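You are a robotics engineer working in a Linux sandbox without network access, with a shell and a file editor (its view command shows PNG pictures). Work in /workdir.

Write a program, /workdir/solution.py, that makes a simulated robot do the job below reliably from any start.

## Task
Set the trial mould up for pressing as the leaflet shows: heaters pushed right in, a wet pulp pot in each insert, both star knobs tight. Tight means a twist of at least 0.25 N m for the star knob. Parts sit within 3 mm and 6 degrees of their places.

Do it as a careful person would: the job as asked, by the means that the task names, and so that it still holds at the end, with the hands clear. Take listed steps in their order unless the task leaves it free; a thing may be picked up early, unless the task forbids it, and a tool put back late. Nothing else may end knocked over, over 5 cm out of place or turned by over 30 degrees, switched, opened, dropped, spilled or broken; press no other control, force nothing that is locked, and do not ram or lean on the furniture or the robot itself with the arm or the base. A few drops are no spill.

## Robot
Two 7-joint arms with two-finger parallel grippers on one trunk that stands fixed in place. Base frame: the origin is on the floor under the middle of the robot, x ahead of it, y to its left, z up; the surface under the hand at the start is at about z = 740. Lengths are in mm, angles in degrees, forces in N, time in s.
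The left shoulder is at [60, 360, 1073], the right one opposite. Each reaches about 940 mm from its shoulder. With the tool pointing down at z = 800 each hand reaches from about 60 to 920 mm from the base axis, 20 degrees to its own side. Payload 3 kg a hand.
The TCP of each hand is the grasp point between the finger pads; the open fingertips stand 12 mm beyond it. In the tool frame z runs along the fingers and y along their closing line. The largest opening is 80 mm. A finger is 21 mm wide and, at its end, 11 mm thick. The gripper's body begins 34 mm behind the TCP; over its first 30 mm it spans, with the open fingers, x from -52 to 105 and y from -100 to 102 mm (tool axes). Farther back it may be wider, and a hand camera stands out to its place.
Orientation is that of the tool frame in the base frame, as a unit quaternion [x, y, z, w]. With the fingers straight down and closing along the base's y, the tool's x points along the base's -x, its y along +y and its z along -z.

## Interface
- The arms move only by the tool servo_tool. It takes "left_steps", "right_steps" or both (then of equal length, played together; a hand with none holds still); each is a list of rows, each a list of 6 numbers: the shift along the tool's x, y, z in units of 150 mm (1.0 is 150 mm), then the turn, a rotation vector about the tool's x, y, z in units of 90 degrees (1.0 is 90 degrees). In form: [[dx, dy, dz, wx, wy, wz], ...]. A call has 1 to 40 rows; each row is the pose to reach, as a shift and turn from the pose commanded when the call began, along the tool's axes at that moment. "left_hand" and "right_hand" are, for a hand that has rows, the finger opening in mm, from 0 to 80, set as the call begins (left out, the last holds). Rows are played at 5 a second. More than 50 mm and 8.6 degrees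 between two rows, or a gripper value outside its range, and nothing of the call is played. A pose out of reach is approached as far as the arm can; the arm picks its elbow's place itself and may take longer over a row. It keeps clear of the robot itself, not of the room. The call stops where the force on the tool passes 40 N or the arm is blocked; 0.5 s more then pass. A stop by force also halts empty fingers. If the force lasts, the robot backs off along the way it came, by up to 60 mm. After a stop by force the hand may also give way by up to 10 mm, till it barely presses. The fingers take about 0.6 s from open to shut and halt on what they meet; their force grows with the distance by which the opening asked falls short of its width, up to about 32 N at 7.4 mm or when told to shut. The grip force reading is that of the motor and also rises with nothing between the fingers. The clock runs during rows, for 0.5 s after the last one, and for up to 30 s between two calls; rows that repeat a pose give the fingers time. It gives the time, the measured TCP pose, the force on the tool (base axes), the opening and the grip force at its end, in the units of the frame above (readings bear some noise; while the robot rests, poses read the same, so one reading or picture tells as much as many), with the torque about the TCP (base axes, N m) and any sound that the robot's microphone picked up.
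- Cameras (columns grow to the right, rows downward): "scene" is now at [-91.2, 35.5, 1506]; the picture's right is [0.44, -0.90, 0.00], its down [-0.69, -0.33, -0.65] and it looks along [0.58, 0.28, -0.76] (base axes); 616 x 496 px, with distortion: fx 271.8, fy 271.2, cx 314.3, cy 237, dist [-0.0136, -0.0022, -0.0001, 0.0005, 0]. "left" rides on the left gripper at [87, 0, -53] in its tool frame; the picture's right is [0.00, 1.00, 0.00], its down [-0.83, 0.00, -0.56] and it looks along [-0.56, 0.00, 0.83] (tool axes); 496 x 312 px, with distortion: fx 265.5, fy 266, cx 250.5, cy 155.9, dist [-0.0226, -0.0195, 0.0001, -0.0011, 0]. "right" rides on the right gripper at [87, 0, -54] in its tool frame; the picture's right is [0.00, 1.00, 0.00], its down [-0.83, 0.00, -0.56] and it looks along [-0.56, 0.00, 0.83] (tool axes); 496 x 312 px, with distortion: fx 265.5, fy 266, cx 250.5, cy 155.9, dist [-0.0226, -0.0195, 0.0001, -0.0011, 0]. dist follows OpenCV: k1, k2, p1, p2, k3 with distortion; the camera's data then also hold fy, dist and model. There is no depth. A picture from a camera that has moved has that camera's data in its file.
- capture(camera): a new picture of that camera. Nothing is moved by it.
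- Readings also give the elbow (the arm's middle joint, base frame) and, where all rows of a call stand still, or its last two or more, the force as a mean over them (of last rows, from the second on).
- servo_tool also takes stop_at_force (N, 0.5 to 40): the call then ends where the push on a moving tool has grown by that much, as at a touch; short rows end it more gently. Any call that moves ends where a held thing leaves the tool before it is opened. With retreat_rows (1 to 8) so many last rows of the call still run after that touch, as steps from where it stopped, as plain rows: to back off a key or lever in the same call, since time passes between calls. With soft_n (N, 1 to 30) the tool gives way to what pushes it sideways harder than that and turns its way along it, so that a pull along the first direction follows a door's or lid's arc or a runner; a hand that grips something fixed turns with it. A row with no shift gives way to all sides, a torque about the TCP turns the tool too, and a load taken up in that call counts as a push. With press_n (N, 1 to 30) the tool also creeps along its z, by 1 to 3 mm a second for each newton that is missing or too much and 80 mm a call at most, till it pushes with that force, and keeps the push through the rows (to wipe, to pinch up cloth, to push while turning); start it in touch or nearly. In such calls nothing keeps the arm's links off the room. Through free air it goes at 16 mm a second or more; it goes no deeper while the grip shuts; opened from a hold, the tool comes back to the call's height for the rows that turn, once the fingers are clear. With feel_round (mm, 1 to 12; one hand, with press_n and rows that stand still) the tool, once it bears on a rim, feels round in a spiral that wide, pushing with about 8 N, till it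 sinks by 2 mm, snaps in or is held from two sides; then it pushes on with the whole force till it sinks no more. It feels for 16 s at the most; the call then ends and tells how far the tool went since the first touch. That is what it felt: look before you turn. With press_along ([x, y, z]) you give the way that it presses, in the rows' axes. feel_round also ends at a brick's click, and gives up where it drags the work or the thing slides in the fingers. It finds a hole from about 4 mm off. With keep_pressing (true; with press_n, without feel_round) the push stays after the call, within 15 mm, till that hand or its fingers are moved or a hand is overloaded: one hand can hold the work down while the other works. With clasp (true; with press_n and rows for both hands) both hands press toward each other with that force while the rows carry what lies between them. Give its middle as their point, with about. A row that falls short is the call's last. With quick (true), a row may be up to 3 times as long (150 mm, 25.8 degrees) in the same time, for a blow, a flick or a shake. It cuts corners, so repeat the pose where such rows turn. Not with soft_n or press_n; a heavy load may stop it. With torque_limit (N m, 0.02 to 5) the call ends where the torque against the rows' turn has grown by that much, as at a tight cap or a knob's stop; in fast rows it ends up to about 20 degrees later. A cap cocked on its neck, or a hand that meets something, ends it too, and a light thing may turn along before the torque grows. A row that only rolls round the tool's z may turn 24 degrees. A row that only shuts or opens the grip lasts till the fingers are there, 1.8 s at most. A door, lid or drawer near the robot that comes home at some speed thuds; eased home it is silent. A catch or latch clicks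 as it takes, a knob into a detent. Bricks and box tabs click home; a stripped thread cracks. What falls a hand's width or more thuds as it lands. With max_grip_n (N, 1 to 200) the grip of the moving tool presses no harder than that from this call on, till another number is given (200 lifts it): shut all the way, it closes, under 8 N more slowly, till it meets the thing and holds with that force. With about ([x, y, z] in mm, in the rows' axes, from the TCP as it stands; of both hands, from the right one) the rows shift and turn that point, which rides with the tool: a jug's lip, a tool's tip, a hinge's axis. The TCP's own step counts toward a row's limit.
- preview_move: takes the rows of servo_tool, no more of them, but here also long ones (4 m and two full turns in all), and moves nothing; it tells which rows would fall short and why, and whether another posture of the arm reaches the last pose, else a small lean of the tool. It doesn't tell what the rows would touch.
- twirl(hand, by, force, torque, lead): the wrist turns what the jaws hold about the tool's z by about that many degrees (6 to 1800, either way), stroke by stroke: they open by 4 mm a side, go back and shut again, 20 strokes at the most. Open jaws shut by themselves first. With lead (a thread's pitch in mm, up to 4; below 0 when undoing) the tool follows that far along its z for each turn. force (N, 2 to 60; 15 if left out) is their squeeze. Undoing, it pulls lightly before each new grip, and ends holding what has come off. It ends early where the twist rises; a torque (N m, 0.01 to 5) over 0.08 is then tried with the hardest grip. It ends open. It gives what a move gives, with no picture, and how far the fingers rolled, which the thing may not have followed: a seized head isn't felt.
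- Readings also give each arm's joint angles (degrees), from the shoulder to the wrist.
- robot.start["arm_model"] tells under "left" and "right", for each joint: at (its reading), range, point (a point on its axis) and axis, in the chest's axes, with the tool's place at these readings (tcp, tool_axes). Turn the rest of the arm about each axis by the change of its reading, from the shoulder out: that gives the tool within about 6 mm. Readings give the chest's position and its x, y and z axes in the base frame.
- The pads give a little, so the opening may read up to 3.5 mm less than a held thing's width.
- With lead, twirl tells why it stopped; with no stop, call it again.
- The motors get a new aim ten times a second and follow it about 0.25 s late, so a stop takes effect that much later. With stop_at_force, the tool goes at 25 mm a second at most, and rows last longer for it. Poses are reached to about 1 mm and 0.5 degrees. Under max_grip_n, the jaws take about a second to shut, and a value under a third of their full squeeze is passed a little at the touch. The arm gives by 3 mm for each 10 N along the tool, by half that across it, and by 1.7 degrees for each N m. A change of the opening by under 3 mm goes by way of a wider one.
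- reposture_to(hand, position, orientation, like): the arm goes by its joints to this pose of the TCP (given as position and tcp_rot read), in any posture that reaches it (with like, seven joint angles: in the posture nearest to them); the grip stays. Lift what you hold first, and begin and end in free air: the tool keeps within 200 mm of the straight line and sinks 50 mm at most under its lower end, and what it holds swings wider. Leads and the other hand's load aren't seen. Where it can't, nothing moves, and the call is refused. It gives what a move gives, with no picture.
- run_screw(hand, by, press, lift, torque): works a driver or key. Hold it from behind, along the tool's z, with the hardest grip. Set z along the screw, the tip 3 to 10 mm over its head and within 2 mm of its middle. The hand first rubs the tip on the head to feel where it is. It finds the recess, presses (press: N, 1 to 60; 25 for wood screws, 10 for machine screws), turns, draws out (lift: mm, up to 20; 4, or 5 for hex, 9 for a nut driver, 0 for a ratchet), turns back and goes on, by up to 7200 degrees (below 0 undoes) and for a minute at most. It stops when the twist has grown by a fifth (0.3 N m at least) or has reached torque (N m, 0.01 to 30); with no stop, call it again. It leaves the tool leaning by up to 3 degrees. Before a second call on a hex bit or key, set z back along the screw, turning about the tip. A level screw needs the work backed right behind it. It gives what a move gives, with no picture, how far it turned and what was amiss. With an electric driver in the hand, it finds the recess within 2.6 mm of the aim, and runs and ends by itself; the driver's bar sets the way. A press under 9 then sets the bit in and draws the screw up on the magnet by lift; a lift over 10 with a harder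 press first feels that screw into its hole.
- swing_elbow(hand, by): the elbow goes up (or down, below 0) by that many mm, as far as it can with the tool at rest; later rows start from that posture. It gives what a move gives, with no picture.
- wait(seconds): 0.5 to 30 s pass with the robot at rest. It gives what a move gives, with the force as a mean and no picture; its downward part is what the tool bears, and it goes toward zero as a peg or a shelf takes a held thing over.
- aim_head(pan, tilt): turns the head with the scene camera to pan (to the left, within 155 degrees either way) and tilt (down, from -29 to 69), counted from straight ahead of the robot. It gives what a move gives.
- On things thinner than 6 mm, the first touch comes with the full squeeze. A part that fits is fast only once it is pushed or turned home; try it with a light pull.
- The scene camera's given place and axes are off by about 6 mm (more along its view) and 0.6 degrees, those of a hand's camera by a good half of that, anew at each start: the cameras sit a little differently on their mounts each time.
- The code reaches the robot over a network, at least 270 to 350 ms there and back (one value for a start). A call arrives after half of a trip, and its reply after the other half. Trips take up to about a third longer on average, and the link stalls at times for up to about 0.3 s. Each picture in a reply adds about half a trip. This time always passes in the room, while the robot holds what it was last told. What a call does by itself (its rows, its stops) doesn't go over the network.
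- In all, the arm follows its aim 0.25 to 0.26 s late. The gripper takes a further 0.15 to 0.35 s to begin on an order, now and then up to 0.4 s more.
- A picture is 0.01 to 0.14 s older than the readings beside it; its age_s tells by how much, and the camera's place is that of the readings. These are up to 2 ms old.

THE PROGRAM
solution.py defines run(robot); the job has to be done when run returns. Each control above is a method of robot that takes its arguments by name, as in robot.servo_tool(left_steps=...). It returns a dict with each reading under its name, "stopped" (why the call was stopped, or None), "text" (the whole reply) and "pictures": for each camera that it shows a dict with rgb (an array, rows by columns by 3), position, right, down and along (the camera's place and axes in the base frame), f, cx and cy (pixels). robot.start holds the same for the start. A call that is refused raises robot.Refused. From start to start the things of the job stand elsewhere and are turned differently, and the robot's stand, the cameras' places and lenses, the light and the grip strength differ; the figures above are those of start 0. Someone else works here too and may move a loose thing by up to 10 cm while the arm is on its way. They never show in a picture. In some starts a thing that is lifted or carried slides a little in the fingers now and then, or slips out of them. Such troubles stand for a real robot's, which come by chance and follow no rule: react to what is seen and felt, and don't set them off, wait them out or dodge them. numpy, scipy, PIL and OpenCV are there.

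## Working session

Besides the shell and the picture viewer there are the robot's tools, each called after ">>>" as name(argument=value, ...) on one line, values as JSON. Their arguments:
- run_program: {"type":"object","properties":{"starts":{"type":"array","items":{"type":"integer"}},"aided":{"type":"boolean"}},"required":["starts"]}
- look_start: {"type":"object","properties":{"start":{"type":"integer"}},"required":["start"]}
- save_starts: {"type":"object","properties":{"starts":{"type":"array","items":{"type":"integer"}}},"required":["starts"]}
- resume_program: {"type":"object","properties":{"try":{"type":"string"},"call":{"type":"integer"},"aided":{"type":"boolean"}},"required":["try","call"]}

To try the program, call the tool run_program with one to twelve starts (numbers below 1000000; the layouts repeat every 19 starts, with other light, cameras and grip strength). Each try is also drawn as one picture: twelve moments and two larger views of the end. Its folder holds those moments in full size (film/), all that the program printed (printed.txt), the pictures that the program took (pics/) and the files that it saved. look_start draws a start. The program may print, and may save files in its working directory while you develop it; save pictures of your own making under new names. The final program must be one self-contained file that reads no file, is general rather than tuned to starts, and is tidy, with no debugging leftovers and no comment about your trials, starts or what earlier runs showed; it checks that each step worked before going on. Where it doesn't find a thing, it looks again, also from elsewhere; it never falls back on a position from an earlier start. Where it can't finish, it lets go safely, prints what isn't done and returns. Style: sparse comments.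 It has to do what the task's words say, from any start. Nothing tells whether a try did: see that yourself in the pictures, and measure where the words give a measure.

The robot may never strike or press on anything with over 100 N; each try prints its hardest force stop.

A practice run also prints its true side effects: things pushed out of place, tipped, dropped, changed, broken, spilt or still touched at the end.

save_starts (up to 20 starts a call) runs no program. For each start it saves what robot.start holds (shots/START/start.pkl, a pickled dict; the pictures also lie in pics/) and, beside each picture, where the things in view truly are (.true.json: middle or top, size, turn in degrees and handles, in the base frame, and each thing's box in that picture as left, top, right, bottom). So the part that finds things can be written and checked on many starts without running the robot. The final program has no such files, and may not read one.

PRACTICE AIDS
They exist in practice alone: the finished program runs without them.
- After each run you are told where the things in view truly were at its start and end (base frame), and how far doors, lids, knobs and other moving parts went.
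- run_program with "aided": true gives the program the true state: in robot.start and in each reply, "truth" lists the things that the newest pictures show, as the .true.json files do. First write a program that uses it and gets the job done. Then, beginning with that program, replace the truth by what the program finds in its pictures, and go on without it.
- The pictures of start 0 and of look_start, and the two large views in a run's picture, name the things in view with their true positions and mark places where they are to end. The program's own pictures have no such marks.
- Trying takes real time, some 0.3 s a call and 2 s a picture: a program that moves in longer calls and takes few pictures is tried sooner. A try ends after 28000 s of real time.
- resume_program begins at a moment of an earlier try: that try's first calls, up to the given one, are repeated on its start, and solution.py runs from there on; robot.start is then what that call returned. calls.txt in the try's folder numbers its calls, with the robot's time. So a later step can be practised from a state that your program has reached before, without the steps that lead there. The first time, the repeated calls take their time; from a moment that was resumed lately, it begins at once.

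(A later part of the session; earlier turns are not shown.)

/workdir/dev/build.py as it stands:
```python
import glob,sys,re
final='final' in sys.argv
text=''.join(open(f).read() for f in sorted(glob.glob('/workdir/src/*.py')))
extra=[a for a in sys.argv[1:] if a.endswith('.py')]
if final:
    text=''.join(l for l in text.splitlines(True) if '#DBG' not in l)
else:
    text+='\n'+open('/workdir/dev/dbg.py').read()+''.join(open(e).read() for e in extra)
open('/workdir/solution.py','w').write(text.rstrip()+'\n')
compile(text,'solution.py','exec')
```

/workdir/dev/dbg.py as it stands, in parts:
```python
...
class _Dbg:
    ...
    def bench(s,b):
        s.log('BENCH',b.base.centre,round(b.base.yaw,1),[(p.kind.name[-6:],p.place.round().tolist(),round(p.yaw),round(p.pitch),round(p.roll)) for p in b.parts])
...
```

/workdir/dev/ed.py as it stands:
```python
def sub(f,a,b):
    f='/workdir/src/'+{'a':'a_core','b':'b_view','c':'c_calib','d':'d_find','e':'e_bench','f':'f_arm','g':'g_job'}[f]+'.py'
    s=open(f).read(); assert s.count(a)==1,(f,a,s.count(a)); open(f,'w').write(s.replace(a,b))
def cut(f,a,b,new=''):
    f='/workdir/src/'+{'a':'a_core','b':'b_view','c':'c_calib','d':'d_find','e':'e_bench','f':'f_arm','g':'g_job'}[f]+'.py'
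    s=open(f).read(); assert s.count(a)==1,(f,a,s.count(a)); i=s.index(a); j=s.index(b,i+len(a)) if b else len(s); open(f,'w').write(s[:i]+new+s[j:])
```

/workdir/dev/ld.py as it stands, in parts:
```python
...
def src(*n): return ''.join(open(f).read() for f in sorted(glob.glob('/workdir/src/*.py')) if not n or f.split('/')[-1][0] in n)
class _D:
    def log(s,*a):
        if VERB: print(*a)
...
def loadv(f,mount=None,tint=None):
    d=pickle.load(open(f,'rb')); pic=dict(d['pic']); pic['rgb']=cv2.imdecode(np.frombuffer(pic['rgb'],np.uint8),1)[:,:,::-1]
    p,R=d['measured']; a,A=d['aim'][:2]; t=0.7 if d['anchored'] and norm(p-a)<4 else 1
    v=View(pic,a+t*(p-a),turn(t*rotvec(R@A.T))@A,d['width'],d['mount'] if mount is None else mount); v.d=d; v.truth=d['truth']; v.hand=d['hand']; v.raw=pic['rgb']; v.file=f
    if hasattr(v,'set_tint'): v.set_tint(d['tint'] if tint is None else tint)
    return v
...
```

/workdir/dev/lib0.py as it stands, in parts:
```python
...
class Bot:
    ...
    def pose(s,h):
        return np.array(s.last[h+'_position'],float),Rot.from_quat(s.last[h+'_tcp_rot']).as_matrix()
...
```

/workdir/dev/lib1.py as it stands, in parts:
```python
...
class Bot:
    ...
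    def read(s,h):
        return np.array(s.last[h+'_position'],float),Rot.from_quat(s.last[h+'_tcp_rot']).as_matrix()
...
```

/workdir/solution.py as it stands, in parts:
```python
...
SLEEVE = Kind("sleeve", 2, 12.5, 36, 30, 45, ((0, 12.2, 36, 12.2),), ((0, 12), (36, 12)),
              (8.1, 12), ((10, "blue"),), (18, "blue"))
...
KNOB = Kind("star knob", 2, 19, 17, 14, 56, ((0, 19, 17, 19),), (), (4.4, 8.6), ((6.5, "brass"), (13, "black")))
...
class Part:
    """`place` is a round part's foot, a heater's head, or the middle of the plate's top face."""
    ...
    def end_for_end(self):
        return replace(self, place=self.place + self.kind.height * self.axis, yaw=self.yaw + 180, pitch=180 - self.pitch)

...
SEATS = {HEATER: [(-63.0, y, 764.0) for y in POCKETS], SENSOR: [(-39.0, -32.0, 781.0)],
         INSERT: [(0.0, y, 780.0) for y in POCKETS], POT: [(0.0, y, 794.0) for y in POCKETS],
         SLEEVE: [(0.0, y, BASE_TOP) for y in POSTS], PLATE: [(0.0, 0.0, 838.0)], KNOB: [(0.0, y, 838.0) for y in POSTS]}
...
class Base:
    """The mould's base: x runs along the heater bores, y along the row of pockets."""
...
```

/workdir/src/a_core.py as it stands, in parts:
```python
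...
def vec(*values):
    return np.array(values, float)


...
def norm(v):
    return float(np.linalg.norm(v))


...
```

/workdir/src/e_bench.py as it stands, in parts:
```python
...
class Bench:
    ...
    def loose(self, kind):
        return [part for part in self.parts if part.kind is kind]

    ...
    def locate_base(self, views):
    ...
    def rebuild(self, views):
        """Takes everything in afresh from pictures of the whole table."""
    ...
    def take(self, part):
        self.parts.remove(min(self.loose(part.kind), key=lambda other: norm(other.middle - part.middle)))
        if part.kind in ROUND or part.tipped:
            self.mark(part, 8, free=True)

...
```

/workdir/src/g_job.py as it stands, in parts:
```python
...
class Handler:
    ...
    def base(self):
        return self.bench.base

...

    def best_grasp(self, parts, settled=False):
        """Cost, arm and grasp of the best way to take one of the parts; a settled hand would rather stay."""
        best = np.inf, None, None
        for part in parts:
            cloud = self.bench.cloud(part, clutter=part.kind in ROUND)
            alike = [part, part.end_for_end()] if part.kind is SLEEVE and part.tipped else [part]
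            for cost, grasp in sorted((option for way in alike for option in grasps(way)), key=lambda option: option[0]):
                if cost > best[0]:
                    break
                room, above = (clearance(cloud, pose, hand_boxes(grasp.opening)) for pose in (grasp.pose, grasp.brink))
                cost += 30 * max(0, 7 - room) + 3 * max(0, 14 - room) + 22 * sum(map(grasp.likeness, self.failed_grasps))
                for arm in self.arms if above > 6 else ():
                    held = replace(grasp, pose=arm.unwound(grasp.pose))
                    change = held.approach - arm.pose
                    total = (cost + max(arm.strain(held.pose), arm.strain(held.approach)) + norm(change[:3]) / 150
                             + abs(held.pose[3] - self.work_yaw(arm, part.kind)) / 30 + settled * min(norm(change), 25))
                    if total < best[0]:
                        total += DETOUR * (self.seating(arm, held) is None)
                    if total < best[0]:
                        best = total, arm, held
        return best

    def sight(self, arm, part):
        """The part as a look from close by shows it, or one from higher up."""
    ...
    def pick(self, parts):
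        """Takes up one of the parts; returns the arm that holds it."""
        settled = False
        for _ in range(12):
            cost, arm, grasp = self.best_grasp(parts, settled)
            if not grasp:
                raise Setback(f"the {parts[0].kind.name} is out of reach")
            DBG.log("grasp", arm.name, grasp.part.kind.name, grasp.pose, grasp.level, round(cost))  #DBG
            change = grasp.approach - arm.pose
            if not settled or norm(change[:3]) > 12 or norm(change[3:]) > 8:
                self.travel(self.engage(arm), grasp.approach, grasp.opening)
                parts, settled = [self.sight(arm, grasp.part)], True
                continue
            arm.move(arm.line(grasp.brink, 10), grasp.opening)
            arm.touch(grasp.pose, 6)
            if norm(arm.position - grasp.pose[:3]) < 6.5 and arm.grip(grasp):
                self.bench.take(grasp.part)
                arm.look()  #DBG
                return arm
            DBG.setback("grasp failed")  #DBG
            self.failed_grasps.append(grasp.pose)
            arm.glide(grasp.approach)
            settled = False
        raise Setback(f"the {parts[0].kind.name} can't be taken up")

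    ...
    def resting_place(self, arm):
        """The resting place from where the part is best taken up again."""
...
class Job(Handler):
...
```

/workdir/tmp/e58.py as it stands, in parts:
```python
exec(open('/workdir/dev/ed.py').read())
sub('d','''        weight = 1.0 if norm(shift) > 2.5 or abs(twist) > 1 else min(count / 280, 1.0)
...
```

```bash
cd /workdir && cat > tmp/e59.py <<'EOF'
exec(open('/workdir/dev/ed.py').read())
sub('g','''    def best_grasp(self, parts, settled=False):
        """Cost, arm and grasp of the best way to take one of the parts; a settled hand would rather stay."""''','''    def best_grasp(self, parts, looks=0):
        """Cost, arm and grasp of the best way to take one of the parts; after each look a hand would rather stay."""''')
sub('g','settled * min(norm(change), 25)','looks * min(norm(change), 25)')
sub('g','''        settled = False
        for _ in range(12):
            cost, arm, grasp = self.best_grasp(parts, settled)''','''        looks = 0
        for _ in range(12):
            cost, arm, grasp = self.best_grasp(parts, looks)''')
sub('g','if not settled or','if not looks or')
sub('g','parts, settled = [self.sight(arm, grasp.part)], True','parts, looks = [self.sight(arm, grasp.part)], looks + 1')
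sub('g','''            settled = False
''','''            looks = 0
''')
EOF
python3 tmp/e59.py && python3 dev/build.py && cat > tmp/t21.py <<'EOF'
exec(open('/workdir/dev/ld.py').read()); exec(src())
import resource
def mk(run,first,fitted):
    class R: start={f'{h}_{k}':v for h in('left','right') for k,v in (('position',[400,650 if h=='left' else -500,980]),('tcp_rot',[0,1,0,0]),('joint angles',[0]*7),('gripper_width',80))}
    job=Job(R()); V=[loadv(f'/workdir/runs/{run}/v{n:03d}.pkl') for n in range(first,first+12)]
    job.bench.locate_base(V) if not fitted else None
    return job,V
import re
L=open('/workdir/runs/058_start141/log.txt').read().split('\n')
n=[int(l[5:8]) for l in L[650:690] if l.startswith('  P v')]
job,V=mk('058_start141',n[0],1); b=job.bench; b.base=Base(vec(505,100,0),0)
b.base.fitted=[(k,s) for k in SEATS for s in SEATS[k]][:11]; b.rebuild(V)
s=b.loose(SLEEVE); print(s[0].place,s[0].yaw)
for p in (s[0],s[0].end_for_end()):
    b.parts=[q for q in b.parts if q.kind is not SLEEVE]+[p]
    t=time.time(); c,a,g=job.best_grasp([p]); print(c,a.name,g.pose.round(),g.level,g.upright_lean,time.time()-t)
a.load=g; a.pose=g.pose; b.take(g.part); t=time.time(); pose,part=job.resting_place(a); print(pose.round(),part.place,part.pitch,job.best_grasp([part])[0],time.time()-t)
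job,V=mk('058_start134',111,1); b=job.bench; b.base=Base(vec(605,200,0),0)
b.base.fitted=[(k,s) for k in SEATS for s in SEATS[k]][:14]; b.rebuild(V)
for place in (vec(826,-120,740),vec(800,-300,740),vec(400,-450,740)):
    b.parts=[Part(KNOB,place)]
    c,a,g=job.best_grasp(b.parts); print(c,a.name,g.pose.round())
    a.load=g; a.pose=g.pose; b.take(g.part); t=time.time(); pose,part=job.resting_place(a); c,a2,g=job.best_grasp([part]); print(pose.round(),part.place,part.pitch,c,a2.name,time.time()-t)
print(resource.getrusage(resource.RUSAGE_SELF).ru_maxrss/1e3)
EOF
python3 tmp/t21.py
```

```text
[ 539.54020584 -204.57727436  752.19909505] 238.98735045004912
78.33915742935427 left [ 536. -210.  757. -121.   24.    0.] -65.99983790089766 -56.0 0.3498568534851074
78.33915742935427 left [ 536. -210.  757. -121.   24.    0.] -65.99983790089766 -56.0 0.29887962341308594
[360. 336. 772.  14. -56.   0.] [360.72198272 336.17984121 740.        ] -0.0 10.010598962448519 2.499688148498535
248.0386229059997 right [ 826. -120.  757.   50.   24.    0.]
[440. -32. 757.  50.  24.   0.] [440. -32. 740.] 0.0 5.7065344646211456 left 18.247838735580444
62.11038011615308 right [ 800. -300.  754.   90.   -0.    0.]
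[440.   0. 754. 135.   0.   0.] [440.   0. 740.] 0.0 5.334118450028715 left 20.235706567764282
65.8067467255515 right [ 400. -450.  754.   70.   -0.    0.]
[440.   0. 754. 115.   0.   0.] [440.   0. 740.] 0.0 5.334118450028717 left 1.95743989944458
287.656
```

```bash
cd /workdir && grep -h "slipped" runs/0[3-5]*/log.txt | grep SETBACK | sort | uniq -c; grep -l "knob slipped" runs/*/log.txt; for f in $(grep -l "knob slipped" runs/*/log.txt); do echo == $f; grep -B2 "knob slipped" $f | cut -c1-200; awk '/knob slipped/{f=1} f' $f | grep -o "r knob \[[^]]*\] y[-0-9]* t[0-9]*" | head -4; done; ls runs | grep -c start; cat runs/*/log.txt | grep -c "grip<pick"
```

```text
      6 SETBACK the heater slipped from the fingers
     12 SETBACK the insert slipped from the fingers
      8 SETBACK the pot slipped from the fingers
      7 SETBACK the punch plate slipped from the fingers
      6 SETBACK the sleeve slipped from the fingers
      1 SETBACK the star knob slipped from the fingers
runs/046_start80/log.txt
== runs/046_start80/log.txt
  P v089 r knob [655.0, -217.0, 749.0] y-7 t1
  M 989.7 r play<move<travel<present aim [504.5 210.3 900. ] 90 0 0 d [ 117.7 -334.6  -71.5] r [ 0.1 -0.1 -7.8] F [0.3, 1.3, -0.3] T [-0.02, -0.05, -0.02] w 0.0 26.3 J [25, 31, -2, 114, 2, 35, -61] ['
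SETBACK the star knob slipped from the fingers
r knob [505.0, -10.0, 846.0] y-47 t0
r knob [647.0, -197.0, 749.0] y8 t0
r knob [647.0, -196.0, 749.0] y8 t1
r knob [505.0, 211.0, 895.0] y28 t0
151
931
```

```bash
cd /workdir && python3 dev/build.py final && python3 - <<'EOF'
import ast,re,collections
s=open('/workdir/solution.py').read(); t=ast.parse(s)
names=set()
for n in ast.walk(t):
    if isinstance(n,(ast.FunctionDef,ast.ClassDef)): names.add(n.name)
    if isinstance(n,ast.Name) and isinstance(n.ctx,ast.Store): names.add(n.id)
    if isinstance(n,ast.Attribute) and isinstance(n.ctx,ast.Store): names.add(n.attr)
    if isinstance(n,ast.arg): names.add(n.arg)
c=collections.Counter(re.findall(r'\w+',s))
print([n for n in names if c[n]<2]); print(len(s.split('\n')), max(map(len,s.split('\n'))), 'DBG' in s)
print([ (i+1,len(l)) for i,l in enumerate(s.split('\n')) if len(l)>125])
EOF
python3 dev/build.py; python3 -c "
for s in range(152,175): print(s,s%19,end='; ')"
```

```text
[]
1897 129 False
[(246, 129), (1393, 129), (1848, 126)]
152 0; 153 1; 154 2; 155 3; 156 4; 157 5; 158 6; 159 7; 160 8; 161 9; 162 10; 163 11; 164 12; 165 13; 166 14; 167 15; 168 16; 169 17; 170 18; 171 0; 172 1; 173 2; 174 3; 
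```

>>> run_program(starts=[160,153,157,164,165,169,168,154,161], aided=true)

```text
start 160: the program ran to its end; ended at 1753 s after 547 calls; force stops 1, the hardest at 40 N; side effects: none; picture: runs/059_start160/film.png
truly, at the start (base frame, mm): cartridge heater middle [395.0, -107.0, 764.0], turned -89.0 degrees; cavity insert middle [354.0, 228.0, 760.0], turned 20.0 degrees; wet pulp pot middle [486.0, 284.0, 756.0], turned 177.0 degrees; cartridge heater middle [396.0, -165.0, 764.0], turned -89.0 degrees; cavity insert middle [323.0, 374.0, 760.0], turned 86.0 degrees; wet pulp pot middle [396.0, 370.0, 756.0], turned -96.0 degrees; cartridge heater middle [397.0, -223.0, 764.0], turned -89.0 degrees; cavity insert middle [392.0, 568.0, 760.0], turned -122.0 degrees; wet pulp pot middle [393.0, 453.0, 756.0], turned -107.0 degrees; heat sensor middle [482.0, -229.0, 759.0], turned -40.0 degrees; punch plate middle [614.0, 397.0, 763.0], turned -70.0 degrees; stop sleeve middle [543.0, -73.0, 758.0], turned -59.0 degrees; stop sleeve middle [360.0, 118.0, 758.0], turned -41.0 degrees; star knob middle [533.0, -320.0, 749.0], turned -107.0 degrees; star knob middle [620.0, -208.0, 749.0], turned 94.0 degrees; mould base middle [505.0, 100.0, 794.0], turned -90.0 degrees
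truly, at the end (base frame, mm): cartridge heater middle [477.0, 100.0, 764.0], turned -90.0 degrees; cavity insert middle [505.0, 164.0, 800.0], turned -56.0 degrees; wet pulp pot middle [504.0, 36.0, 810.0], turned 165.0 degrees; cartridge heater middle [477.0, 36.0, 764.0], turned -90.0 degrees; cavity insert middle [505.0, 101.0, 800.0], turned 46.0 degrees; wet pulp pot middle [505.0, 164.0, 810.0], turned -96.0 degrees; cartridge heater middle [477.0, 164.0, 764.0], turned -90.0 degrees; cavity insert middle [505.0, 36.0, 800.0], turned -122.0 degrees; wet pulp pot middle [505.0, 101.0, 810.0], turned -106.0 degrees; heat sensor middle [466.0, 68.0, 800.0], turned -117.0 degrees; punch plate middle [505.0, 100.0, 818.0], turned -90.0 degrees; stop sleeve middle [505.0, 210.0, 810.0], turned -79.0 degrees; stop sleeve middle [505.0, -10.0, 810.0], turned 103.0 degrees; star knob middle [505.0, -10.0, 846.0], turned -91.0 degrees; star knob middle [505.0, 210.0, 846.0], turned 151.0 degrees; white sensor block middle [395.0, -310.0, 749.0], turned -90.0 degrees
321 SB the sensor slipped from the fingers
429 SB grasp failed
443 SB grasp failed
458 SB grasp failed
489 SB grasp failed
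515 SB grasp failed
529 SB grasp failed
531 SB the sensor can't be taken up
626 SB grasp failed
656 SB grasp failed
832 SB the insert slipped from the fingers
The mould is set up for pressing.

start 153: the program ran to its end; ended at 1332 s after 429 calls; force stops 0; side effects: none; picture: runs/059_start153/film.png
truly, at the start (base frame, mm): cartridge heater middle [536.0, -7.0, 764.0], turned -55.0 degrees; cavity insert middle [461.0, 432.0, 760.0], turned -23.0 degrees; wet pulp pot middle [475.0, 312.0, 756.0], turned -50.0 degrees; cartridge heater middle [569.0, -55.0, 764.0], turned -55.0 degrees; cavity insert middle [460.0, 507.0, 760.0], turned -90.0 degrees; wet pulp pot middle [571.0, 420.0, 756.0], turned -58.0 degrees; cartridge heater middle [603.0, -102.0, 764.0], turned -55.0 degrees; cavity insert middle [431.0, 596.0, 760.0], turned -33.0 degrees; wet pulp pot middle [552.0, 627.0, 756.0], turned -67.0 degrees; heat sensor middle [432.0, 161.0, 759.0], turned 98.0 degrees; punch plate middle [630.0, 637.0, 758.0], turned -82.0 degrees; stop sleeve middle [494.0, 167.0, 758.0], turned 18.0 degrees; stop sleeve middle [741.0, -95.0, 758.0], turned 96.0 degrees; star knob middle [574.0, -259.0, 749.0], turned -144.0 degrees; star knob middle [827.0, -118.0, 749.0], turned -69.0 degrees; white sensor block middle [495.0, -210.0, 749.0], turned -90.0 degrees
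truly, at the end (base frame, mm): cartridge heater middle [577.0, 200.0, 764.0], turned -90.0 degrees; cavity insert middle [605.0, 135.0, 800.0], turned -23.0 degrees; wet pulp pot middle [605.0, 201.0, 810.0], turned -16.0 degrees; cartridge heater middle [577.0, 136.0, 764.0], turned -90.0 degrees; cavity insert middle [605.0, 201.0, 800.0], turned -90.0 degrees; wet pulp pot middle [604.0, 136.0, 810.0], turned -57.0 degrees; cartridge heater middle [577.0, 264.0, 764.0], turned -90.0 degrees; cavity insert middle [605.0, 264.0, 800.0], turned -33.0 degrees; wet pulp pot middle [605.0, 263.0, 810.0], turned -27.0 degrees; heat sensor middle [565.0, 168.0, 800.0], turned 99.0 degrees; punch plate middle [605.0, 200.0, 818.0], turned -90.0 degrees; stop sleeve middle [605.0, 90.0, 810.0], turned 18.0 degrees; stop sleeve middle [605.0, 311.0, 810.0], turned 97.0 degrees; star knob middle [605.0, 90.0, 846.0], turned -135.0 degrees; star knob middle [605.0, 310.0, 846.0], turned -30.0 degrees; white sensor block middle [495.0, -210.0, 749.0], turned -90.0 degrees
The mould is set up for pressing.

start 157: the program ran to its end; ended at 1126 s after 345 calls; force stops 0; side effects: none; picture: runs/059_start157/film.png
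truly, at the start (base frame, mm): cartridge heater middle [423.0, 38.0, 764.0], turned -100.0 degrees; cavity insert middle [411.0, 327.0, 760.0], turned 149.0 degrees; wet pulp pot middle [489.0, 440.0, 756.0], turned -82.0 degrees; cartridge heater middle [413.0, -19.0, 764.0], turned -100.0 degrees; cavity insert middle [394.0, 445.0, 760.0], turned 118.0 degrees; wet pulp pot middle [564.0, 476.0, 756.0], turned -117.0 degrees; cartridge heater middle [403.0, -76.0, 764.0], turned -100.0 degrees; cavity insert middle [381.0, 635.0, 760.0], turned -178.0 degrees; wet pulp pot middle [579.0, 602.0, 756.0], turned 9.0 degrees; heat sensor middle [673.0, 96.0, 759.0], turned 75.0 degrees; punch plate middle [707.0, 523.0, 759.0], turned 80.0 degrees; stop sleeve middle [518.0, 70.0, 758.0], turned 26.0 degrees; stop sleeve middle [380.0, 170.0, 758.0], turned 42.0 degrees; star knob middle [615.0, -72.0, 749.0], turned 93.0 degrees; star knob middle [659.0, -144.0, 749.0], turned 132.0 degrees; mould base middle [555.0, 250.0, 794.0], turned -90.0 degrees
truly, at the end (base frame, mm): cartridge heater middle [527.0, 314.0, 764.0], turned -90.0 degrees; cavity insert middle [555.0, 250.0, 800.0], turned 124.0 degrees; wet pulp pot middle [555.0, 250.0, 810.0], turned -81.0 degrees; cartridge heater middle [527.0, 250.0, 764.0], turned -90.0 degrees; cavity insert middle [556.0, 314.0, 800.0], turned 87.0 degrees; wet pulp pot middle [555.0, 186.0, 810.0], turned -76.0 degrees; cartridge heater middle [527.0, 186.0, 764.0], turned -90.0 degrees; cavity insert middle [556.0, 186.0, 800.0], turned -176.0 degrees; wet pulp pot middle [556.0, 314.0, 810.0], turned -31.0 degrees; heat sensor middle [516.0, 218.0, 800.0], turned 5.0 degrees; punch plate middle [555.0,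 250.0, 818.0], turned 90.0 degrees; stop sleeve middle [555.0, 360.0, 810.0], turned -134.0 degrees; stop sleeve middle [555.0, 140.0, 810.0], turned 42.0 degrees; star knob middle [555.0, 360.0, 846.0], turned 75.0 degrees; star knob middle [555.0, 140.0, 846.0], turned 177.0 degrees; white plate rest middle [654.0, 491.0, 758.0], turned -90.0 degrees
The mould is set up for pressing.

start 164: the program ran to its end; ended at 1824 s after 645 calls; force stops 0; side effects: none; picture: runs/059_start164/film.png
truly, at the start (base frame, mm): cartridge heater middle [457.0, 25.0, 764.0], turned -86.0 degrees; cavity insert middle [402.0, 384.0, 760.0], turned 66.0 degrees; wet pulp pot middle [480.0, 469.0, 756.0], turned 99.0 degrees; cartridge heater middle [461.0, -33.0, 764.0], turned -86.0 degrees; cavity insert middle [377.0, 497.0, 760.0], turned -82.0 degrees; wet pulp pot middle [476.0, 558.0, 756.0], turned 61.0 degrees; cartridge heater middle [466.0, -91.0, 764.0], turned -86.0 degrees; cavity insert middle [366.0, 663.0, 760.0], turned -80.0 degrees; wet pulp pot middle [508.0, 640.0, 756.0], turned -101.0 degrees; heat sensor middle [441.0, 112.0, 759.0], turned -31.0 degrees; punch plate middle [687.0, 422.0, 760.0], turned 79.0 degrees; stop sleeve middle [653.0, 154.0, 758.0], turned 81.0 degrees; stop sleeve middle [575.0, -31.0, 758.0], turned -35.0 degrees; star knob middle [549.0, -162.0, 749.0], turned 9.0 degrees; star knob middle [779.0, -86.0, 749.0], turned 135.0 degrees; white sensor block middle [445.0, -160.0, 749.0], turned -90.0 degrees
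truly, at the end (base frame, mm): cartridge heater middle [527.0, 314.0, 764.0], turned -90.0 degrees; cavity insert middle [555.0, 186.0, 800.0], turned 64.0 degrees; wet pulp pot middle [555.0, 185.0, 810.0], turned 100.0 degrees; cartridge heater middle [527.0, 250.0, 764.0], turned -90.0 degrees; cavity insert middle [555.0, 314.0, 800.0], turned -78.0 degrees; wet pulp pot middle [554.0, 250.0, 810.0], turned 63.0 degrees; cartridge heater middle [527.0, 186.0, 764.0], turned -90.0 degrees; cavity insert middle [555.0, 250.0, 800.0], turned -80.0 degrees; wet pulp pot middle [555.0, 313.0, 810.0], turned -102.0 degrees; heat sensor middle [516.0, 218.0, 800.0], turned -110.0 degrees; punch plate middle [555.0, 250.0, 818.0], turned 90.0 degrees; stop sleeve middle [555.0, 360.0, 810.0], turned 11.0 degrees; stop sleeve middle [555.0, 141.0, 810.0], turned -36.0 degrees; star knob middle [555.0, 140.0, 846.0], turned 22.0 degrees; star knob middle [555.0, 360.0, 846.0], turned -28.0 degrees; white plate rest middle [620.0, 550.0, 758.0], turned -90.0 degrees
381 SB the insert slipped from the fingers
476 SB the insert slipped from the fingers
737 SB the sleeve slipped from the fingers
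859 SB the left arm stopped: it fell short
1030 SB grasp failed
1041 SB grasp failed
1052 SB grasp failed
1062 SB grasp failed
1073 SB grasp failed
1084 SB grasp failed
1086 SB the punch plate can't be taken up
1485 SB the star knob slipped from the fingers
The mould is set up for pressing.

start 165: the program ran to its end; ended at 1220 s after 364 calls; force stops 0; side effects: none; picture: runs/059_start165/film.png
truly, at the start (base frame, mm): cartridge heater middle [343.0, 37.0, 764.0], turned -73.0 degrees; cavity insert middle [356.0, 238.0, 760.0], turned 99.0 degrees; wet pulp pot middle [401.0, 321.0, 756.0], turned -122.0 degrees; cartridge heater middle [360.0, -18.0, 764.0], turned -73.0 degrees; cavity insert middle [319.0, 443.0, 760.0], turned 178.0 degrees; wet pulp pot middle [451.0, 476.0, 756.0], turned -111.0 degrees; cartridge heater middle [377.0, -74.0, 764.0], turned -73.0 degrees; cavity insert middle [339.0, 536.0, 760.0], turned -123.0 degrees; wet pulp pot middle [464.0, 605.0, 756.0], turned 138.0 degrees; heat sensor middle [663.0, -324.0, 759.0], turned 37.0 degrees; punch plate middle [647.0, 513.0, 760.0], turned -76.0 degrees; stop sleeve middle [633.0, -63.0, 758.0], turned -179.0 degrees; stop sleeve middle [607.0, -5.0, 758.0], turned 21.0 degrees; star knob middle [497.0, -315.0, 749.0], turned -172.0 degrees; star knob middle [704.0, -148.0, 749.0], turned 87.0 degrees; mould base middle [505.0, 150.0, 794.0], turned -90.0 degrees
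truly, at the end (base frame, mm): cartridge heater middle [477.0, 150.0, 764.0], turned -90.0 degrees; cavity insert middle [505.0, 86.0, 800.0], turned 144.0 degrees; wet pulp pot middle [505.0, 214.0, 810.0], turned -122.0 degrees; cartridge heater middle [477.0, 86.0, 764.0], turned -90.0 degrees; cavity insert middle [505.0, 214.0, 800.0], turned -146.0 degrees; wet pulp pot middle [506.0, 87.0, 810.0], turned -110.0 degrees; cartridge heater middle [477.0, 214.0, 764.0], turned -90.0 degrees; cavity insert middle [505.0, 150.0, 800.0], turned -124.0 degrees; wet pulp pot middle [505.0, 150.0, 810.0], turned 138.0 degrees; heat sensor middle [466.0, 118.0, 800.0], turned 36.0 degrees; punch plate middle [505.0, 150.0, 818.0], turned -90.0 degrees; stop sleeve middle [505.0, 40.0, 810.0], turned -180.0 degrees; stop sleeve middle [505.0, 260.0, 810.0], turned 107.0 degrees; star knob middle [505.0, 40.0, 846.0], turned -158.0 degrees; star knob middle [505.0, 260.0, 846.0], turned 89.0 degrees; white sensor block middle [395.0, -260.0, 749.0], turned -90.0 degrees
The mould is set up for pressing.

start 169: the program ran to its end; ended at 1516 s after 480 calls; force stops 0; side effects: none; picture: runs/059_start169/film.png
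truly, at the start (base frame, mm): cartridge heater middle [404.0, 98.0, 764.0], turned -86.0 degrees; cavity insert middle [431.0, 392.0, 760.0], turned -17.0 degrees; wet pulp pot middle [427.0, 306.0, 756.0], turned -139.0 degrees; cartridge heater middle [408.0, 40.0, 764.0], turned -86.0 degrees; cavity insert middle [380.0, 528.0, 760.0], turned -90.0 degrees; wet pulp pot middle [580.0, 423.0, 756.0], turned 6.0 degrees; cartridge heater middle [412.0, -18.0, 764.0], turned -86.0 degrees; cavity insert middle [393.0, 677.0, 760.0], turned 157.0 degrees; wet pulp pot middle [537.0, 575.0, 756.0], turned 133.0 degrees; heat sensor middle [784.0, -76.0, 759.0], turned 117.0 degrees; punch plate middle [653.0, 639.0, 766.0], turned 93.0 degrees; stop sleeve middle [637.0, -73.0, 758.0], turned 24.0 degrees; stop sleeve middle [539.0, -297.0, 758.0], turned -39.0 degrees; star knob middle [562.0, -180.0, 749.0], turned -94.0 degrees; star knob middle [577.0, -107.0, 749.0], turned -53.0 degrees; mould base middle [555.0, 200.0, 794.0], turned -90.0 degrees
truly, at the end (base frame, mm): cartridge heater middle [527.0, 200.0, 764.0], turned -90.0 degrees; cavity insert middle [555.0, 136.0, 800.0], turned -16.0 degrees; wet pulp pot middle [555.0, 264.0, 810.0], turned -92.0 degrees; cartridge heater middle [527.0, 136.0, 764.0], turned -90.0 degrees; cavity insert middle [556.0, 264.0, 800.0], turned -90.0 degrees; wet pulp pot middle [554.0, 135.0, 810.0], turned 6.0 degrees; cartridge heater middle [527.0, 264.0, 764.0], turned -90.0 degrees; cavity insert middle [556.0, 200.0, 800.0], turned 158.0 degrees; wet pulp pot middle [555.0, 199.0, 810.0], turned 124.0 degrees; heat sensor middle [516.0, 168.0, 800.0], turned 154.0 degrees; punch plate middle [555.0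, 200.0, 818.0], turned 90.0 degrees; stop sleeve middle [555.0, 310.0, 810.0], turned 44.0 degrees; stop sleeve middle [555.0, 90.0, 810.0], turned -42.0 degrees; star knob middle [555.0, 310.0, 846.0], turned -81.0 degrees; star knob middle [555.0, 90.0, 846.0], turned -45.0 degrees; white sensor block middle [445.0, -210.0, 749.0], turned -90.0 degrees
79 SB the pot slipped from the fingers
559 SB the insert slipped from the fingers
917 SB the sleeve slipped from the fingers
The mould is set up for pressing.

start 168: the program ran to its end; ended at 1204 s after 376 calls; force stops 0; side effects: none; picture: runs/059_start168/film.png
truly, at the start (base frame, mm): cartridge heater middle [399.0, -58.0, 764.0], turned -103.0 degrees; cavity insert middle [336.0, 330.0, 760.0], turned -113.0 degrees; wet pulp pot middle [463.0, 352.0, 756.0], turned -136.0 degrees; cartridge heater middle [385.0, -115.0, 764.0], turned -103.0 degrees; cavity insert middle [337.0, 440.0, 760.0], turned 22.0 degrees; wet pulp pot middle [476.0, 438.0, 756.0], turned -64.0 degrees; cartridge heater middle [372.0, -171.0, 764.0], turned -103.0 degrees; cavity insert middle [476.0, 523.0, 760.0], turned 83.0 degrees; wet pulp pot middle [486.0, 650.0, 756.0], turned 76.0 degrees; heat sensor middle [438.0, -366.0, 759.0], turned -95.0 degrees; punch plate middle [618.0, 127.0, 760.0], turned -88.0 degrees; stop sleeve middle [676.0, -185.0, 758.0], turned 128.0 degrees; stop sleeve middle [555.0, -195.0, 758.0], turned -107.0 degrees; star knob middle [470.0, -309.0, 749.0], turned 104.0 degrees; star knob middle [616.0, -124.0, 749.0], turned -140.0 degrees; mould base middle [505.0, 150.0, 794.0], turned -90.0 degrees
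truly, at the end (base frame, mm): cartridge heater middle [477.0, 214.0, 764.0], turned -90.0 degrees; cavity insert middle [506.0, 86.0, 800.0], turned -113.0 degrees; wet pulp pot middle [505.0, 150.0, 810.0], turned 176.0 degrees; cartridge heater middle [477.0, 150.0, 764.0], turned -90.0 degrees; cavity insert middle [506.0, 214.0, 800.0], turned 22.0 degrees; wet pulp pot middle [506.0, 86.0, 810.0], turned -64.0 degrees; cartridge heater middle [477.0, 86.0, 764.0], turned -90.0 degrees; cavity insert middle [505.0, 150.0, 800.0], turned 55.0 degrees; wet pulp pot middle [505.0, 214.0, 810.0], turned 75.0 degrees; heat sensor middle [466.0, 118.0, 800.0], turned -96.0 degrees; punch plate middle [505.0, 150.0, 818.0], turned -90.0 degrees; stop sleeve middle [505.0, 261.0, 810.0], turned 129.0 degrees; stop sleeve middle [505.0, 40.0, 810.0], turned -107.0 degrees; star knob middle [505.0, 40.0, 846.0], turned 112.0 degrees; star knob middle [505.0, 260.0, 846.0], turned -119.0 degrees; white sensor block middle [395.0, -260.0, 749.0], turned -90.0 degrees
463 SB the pot isn't where it was
The mould is set up for pressing.

start 154: the program ran to its end; ended at 1157 s after 337 calls; force stops 1, the hardest at 40 N; side effects: none; picture: runs/059_start154/film.png
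truly, at the start (base frame, mm): cartridge heater middle [482.0, -78.0, 764.0], turned -96.0 degrees; cavity insert middle [491.0, 305.0, 760.0], turned 119.0 degrees; wet pulp pot middle [465.0, 191.0, 756.0], turned 164.0 degrees; cartridge heater middle [476.0, -135.0, 764.0], turned -96.0 degrees; cavity insert middle [443.0, 507.0, 760.0], turned 170.0 degrees; wet pulp pot middle [569.0, 461.0, 756.0], turned -20.0 degrees; cartridge heater middle [470.0, -193.0, 764.0], turned -96.0 degrees; cavity insert middle [480.0, 597.0, 760.0], turned 169.0 degrees; wet pulp pot middle [601.0, 576.0, 756.0], turned -80.0 degrees; heat sensor middle [733.0, -219.0, 759.0], turned 54.0 degrees; punch plate middle [746.0, 460.0, 763.0], turned 86.0 degrees; stop sleeve middle [459.0, -318.0, 758.0], turned 75.0 degrees; stop sleeve middle [648.0, -73.0, 758.0], turned 118.0 degrees; star knob middle [635.0, -363.0, 749.0], turned -147.0 degrees; star knob middle [766.0, -272.0, 749.0], turned -149.0 degrees; white sensor block middle [495.0, -260.0, 749.0], turned -90.0 degrees
truly, at the end (base frame, mm): cartridge heater middle [577.0, 214.0, 764.0], turned -90.0 degrees; cavity insert middle [605.0, 150.0, 800.0], turned 89.0 degrees; wet pulp pot middle [605.0, 214.0, 810.0], turned 155.0 degrees; cartridge heater middle [577.0, 150.0, 764.0], turned -90.0 degrees; cavity insert middle [605.0, 214.0, 800.0], turned 169.0 degrees; wet pulp pot middle [604.0, 86.0, 810.0], turned -20.0 degrees; cartridge heater middle [577.0, 86.0, 764.0], turned -90.0 degrees; cavity insert middle [605.0, 86.0, 800.0], turned 169.0 degrees; wet pulp pot middle [605.0, 150.0, 810.0], turned -78.0 degrees; heat sensor middle [566.0, 118.0, 800.0], turned -158.0 degrees; punch plate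 middle [605.0, 150.0, 818.0], turned 90.0 degrees; stop sleeve middle [605.0, 40.0, 810.0], turned 75.0 degrees; stop sleeve middle [605.0, 260.0, 810.0], turned 161.0 degrees; star knob middle [605.0, 40.0, 846.0], turned -136.0 degrees; star knob middle [605.0, 260.0, 846.0], turned 62.0 degrees; white sensor block middle [495.0, -260.0, 749.0], turned -90.0 degrees
The mould is set up for pressing.

start 161: the program ran to its end; ended at 1130 s after 317 calls; force stops 0; side effects: none; picture: runs/059_start161/film.png
truly, at the start (base frame, mm): cartridge heater middle [549.0, -43.0, 764.0], turned -86.0 degrees; cavity insert middle [531.0, 310.0, 760.0], turned 82.0 degrees; wet pulp pot middle [572.0, 430.0, 756.0], turned -100.0 degrees; cartridge heater middle [553.0, -101.0, 764.0], turned -86.0 degrees; cavity insert middle [484.0, 413.0, 760.0], turned 42.0 degrees; wet pulp pot middle [488.0, 564.0, 756.0], turned -85.0 degrees; cartridge heater middle [558.0, -158.0, 764.0], turned -86.0 degrees; cavity insert middle [547.0, 645.0, 760.0], turned -67.0 degrees; wet pulp pot middle [703.0, 647.0, 756.0], turned -169.0 degrees; heat sensor middle [651.0, -158.0, 759.0], turned -158.0 degrees; punch plate middle [759.0, 432.0, 763.0], turned -177.0 degrees; stop sleeve middle [470.0, 88.0, 758.0], turned 81.0 degrees; stop sleeve middle [790.0, 217.0, 758.0], turned -113.0 degrees; star knob middle [709.0, -281.0, 749.0], turned -38.0 degrees; star knob middle [833.0, -241.0, 749.0], turned -69.0 degrees; mould base middle [655.0, 150.0, 794.0], turned -90.0 degrees
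truly, at the end (base frame, mm): cartridge heater middle [627.0, 150.0, 764.0], turned -90.0 degrees; cavity insert middle [655.0, 151.0, 800.0], turned 72.0 degrees; wet pulp pot middle [656.0, 151.0, 810.0], turned -137.0 degrees; cartridge heater middle [627.0, 86.0, 764.0], turned -90.0 degrees; cavity insert middle [655.0, 214.0, 800.0], turned 61.0 degrees; wet pulp pot middle [654.0, 85.0, 810.0], turned -85.0 degrees; cartridge heater middle [627.0, 214.0, 764.0], turned -90.0 degrees; cavity insert middle [654.0, 86.0, 800.0], turned -67.0 degrees; wet pulp pot middle [654.0, 214.0, 810.0], turned -168.0 degrees; heat sensor middle [616.0, 118.0, 800.0], turned 142.0 degrees; punch plate middle [655.0, 150.0, 818.0], turned 90.0 degrees; stop sleeve middle [655.0, 40.0, 810.0], turned 80.0 degrees; stop sleeve middle [654.0, 260.0, 810.0], turned -43.0 degrees; star knob middle [655.0, 40.0, 846.0], turned -24.0 degrees; star knob middle [655.0, 260.0, 846.0], turned 120.0 degrees; white sensor block middle [545.0, -260.0, 749.0], turned -90.0 degrees
The mould is set up for pressing.
```

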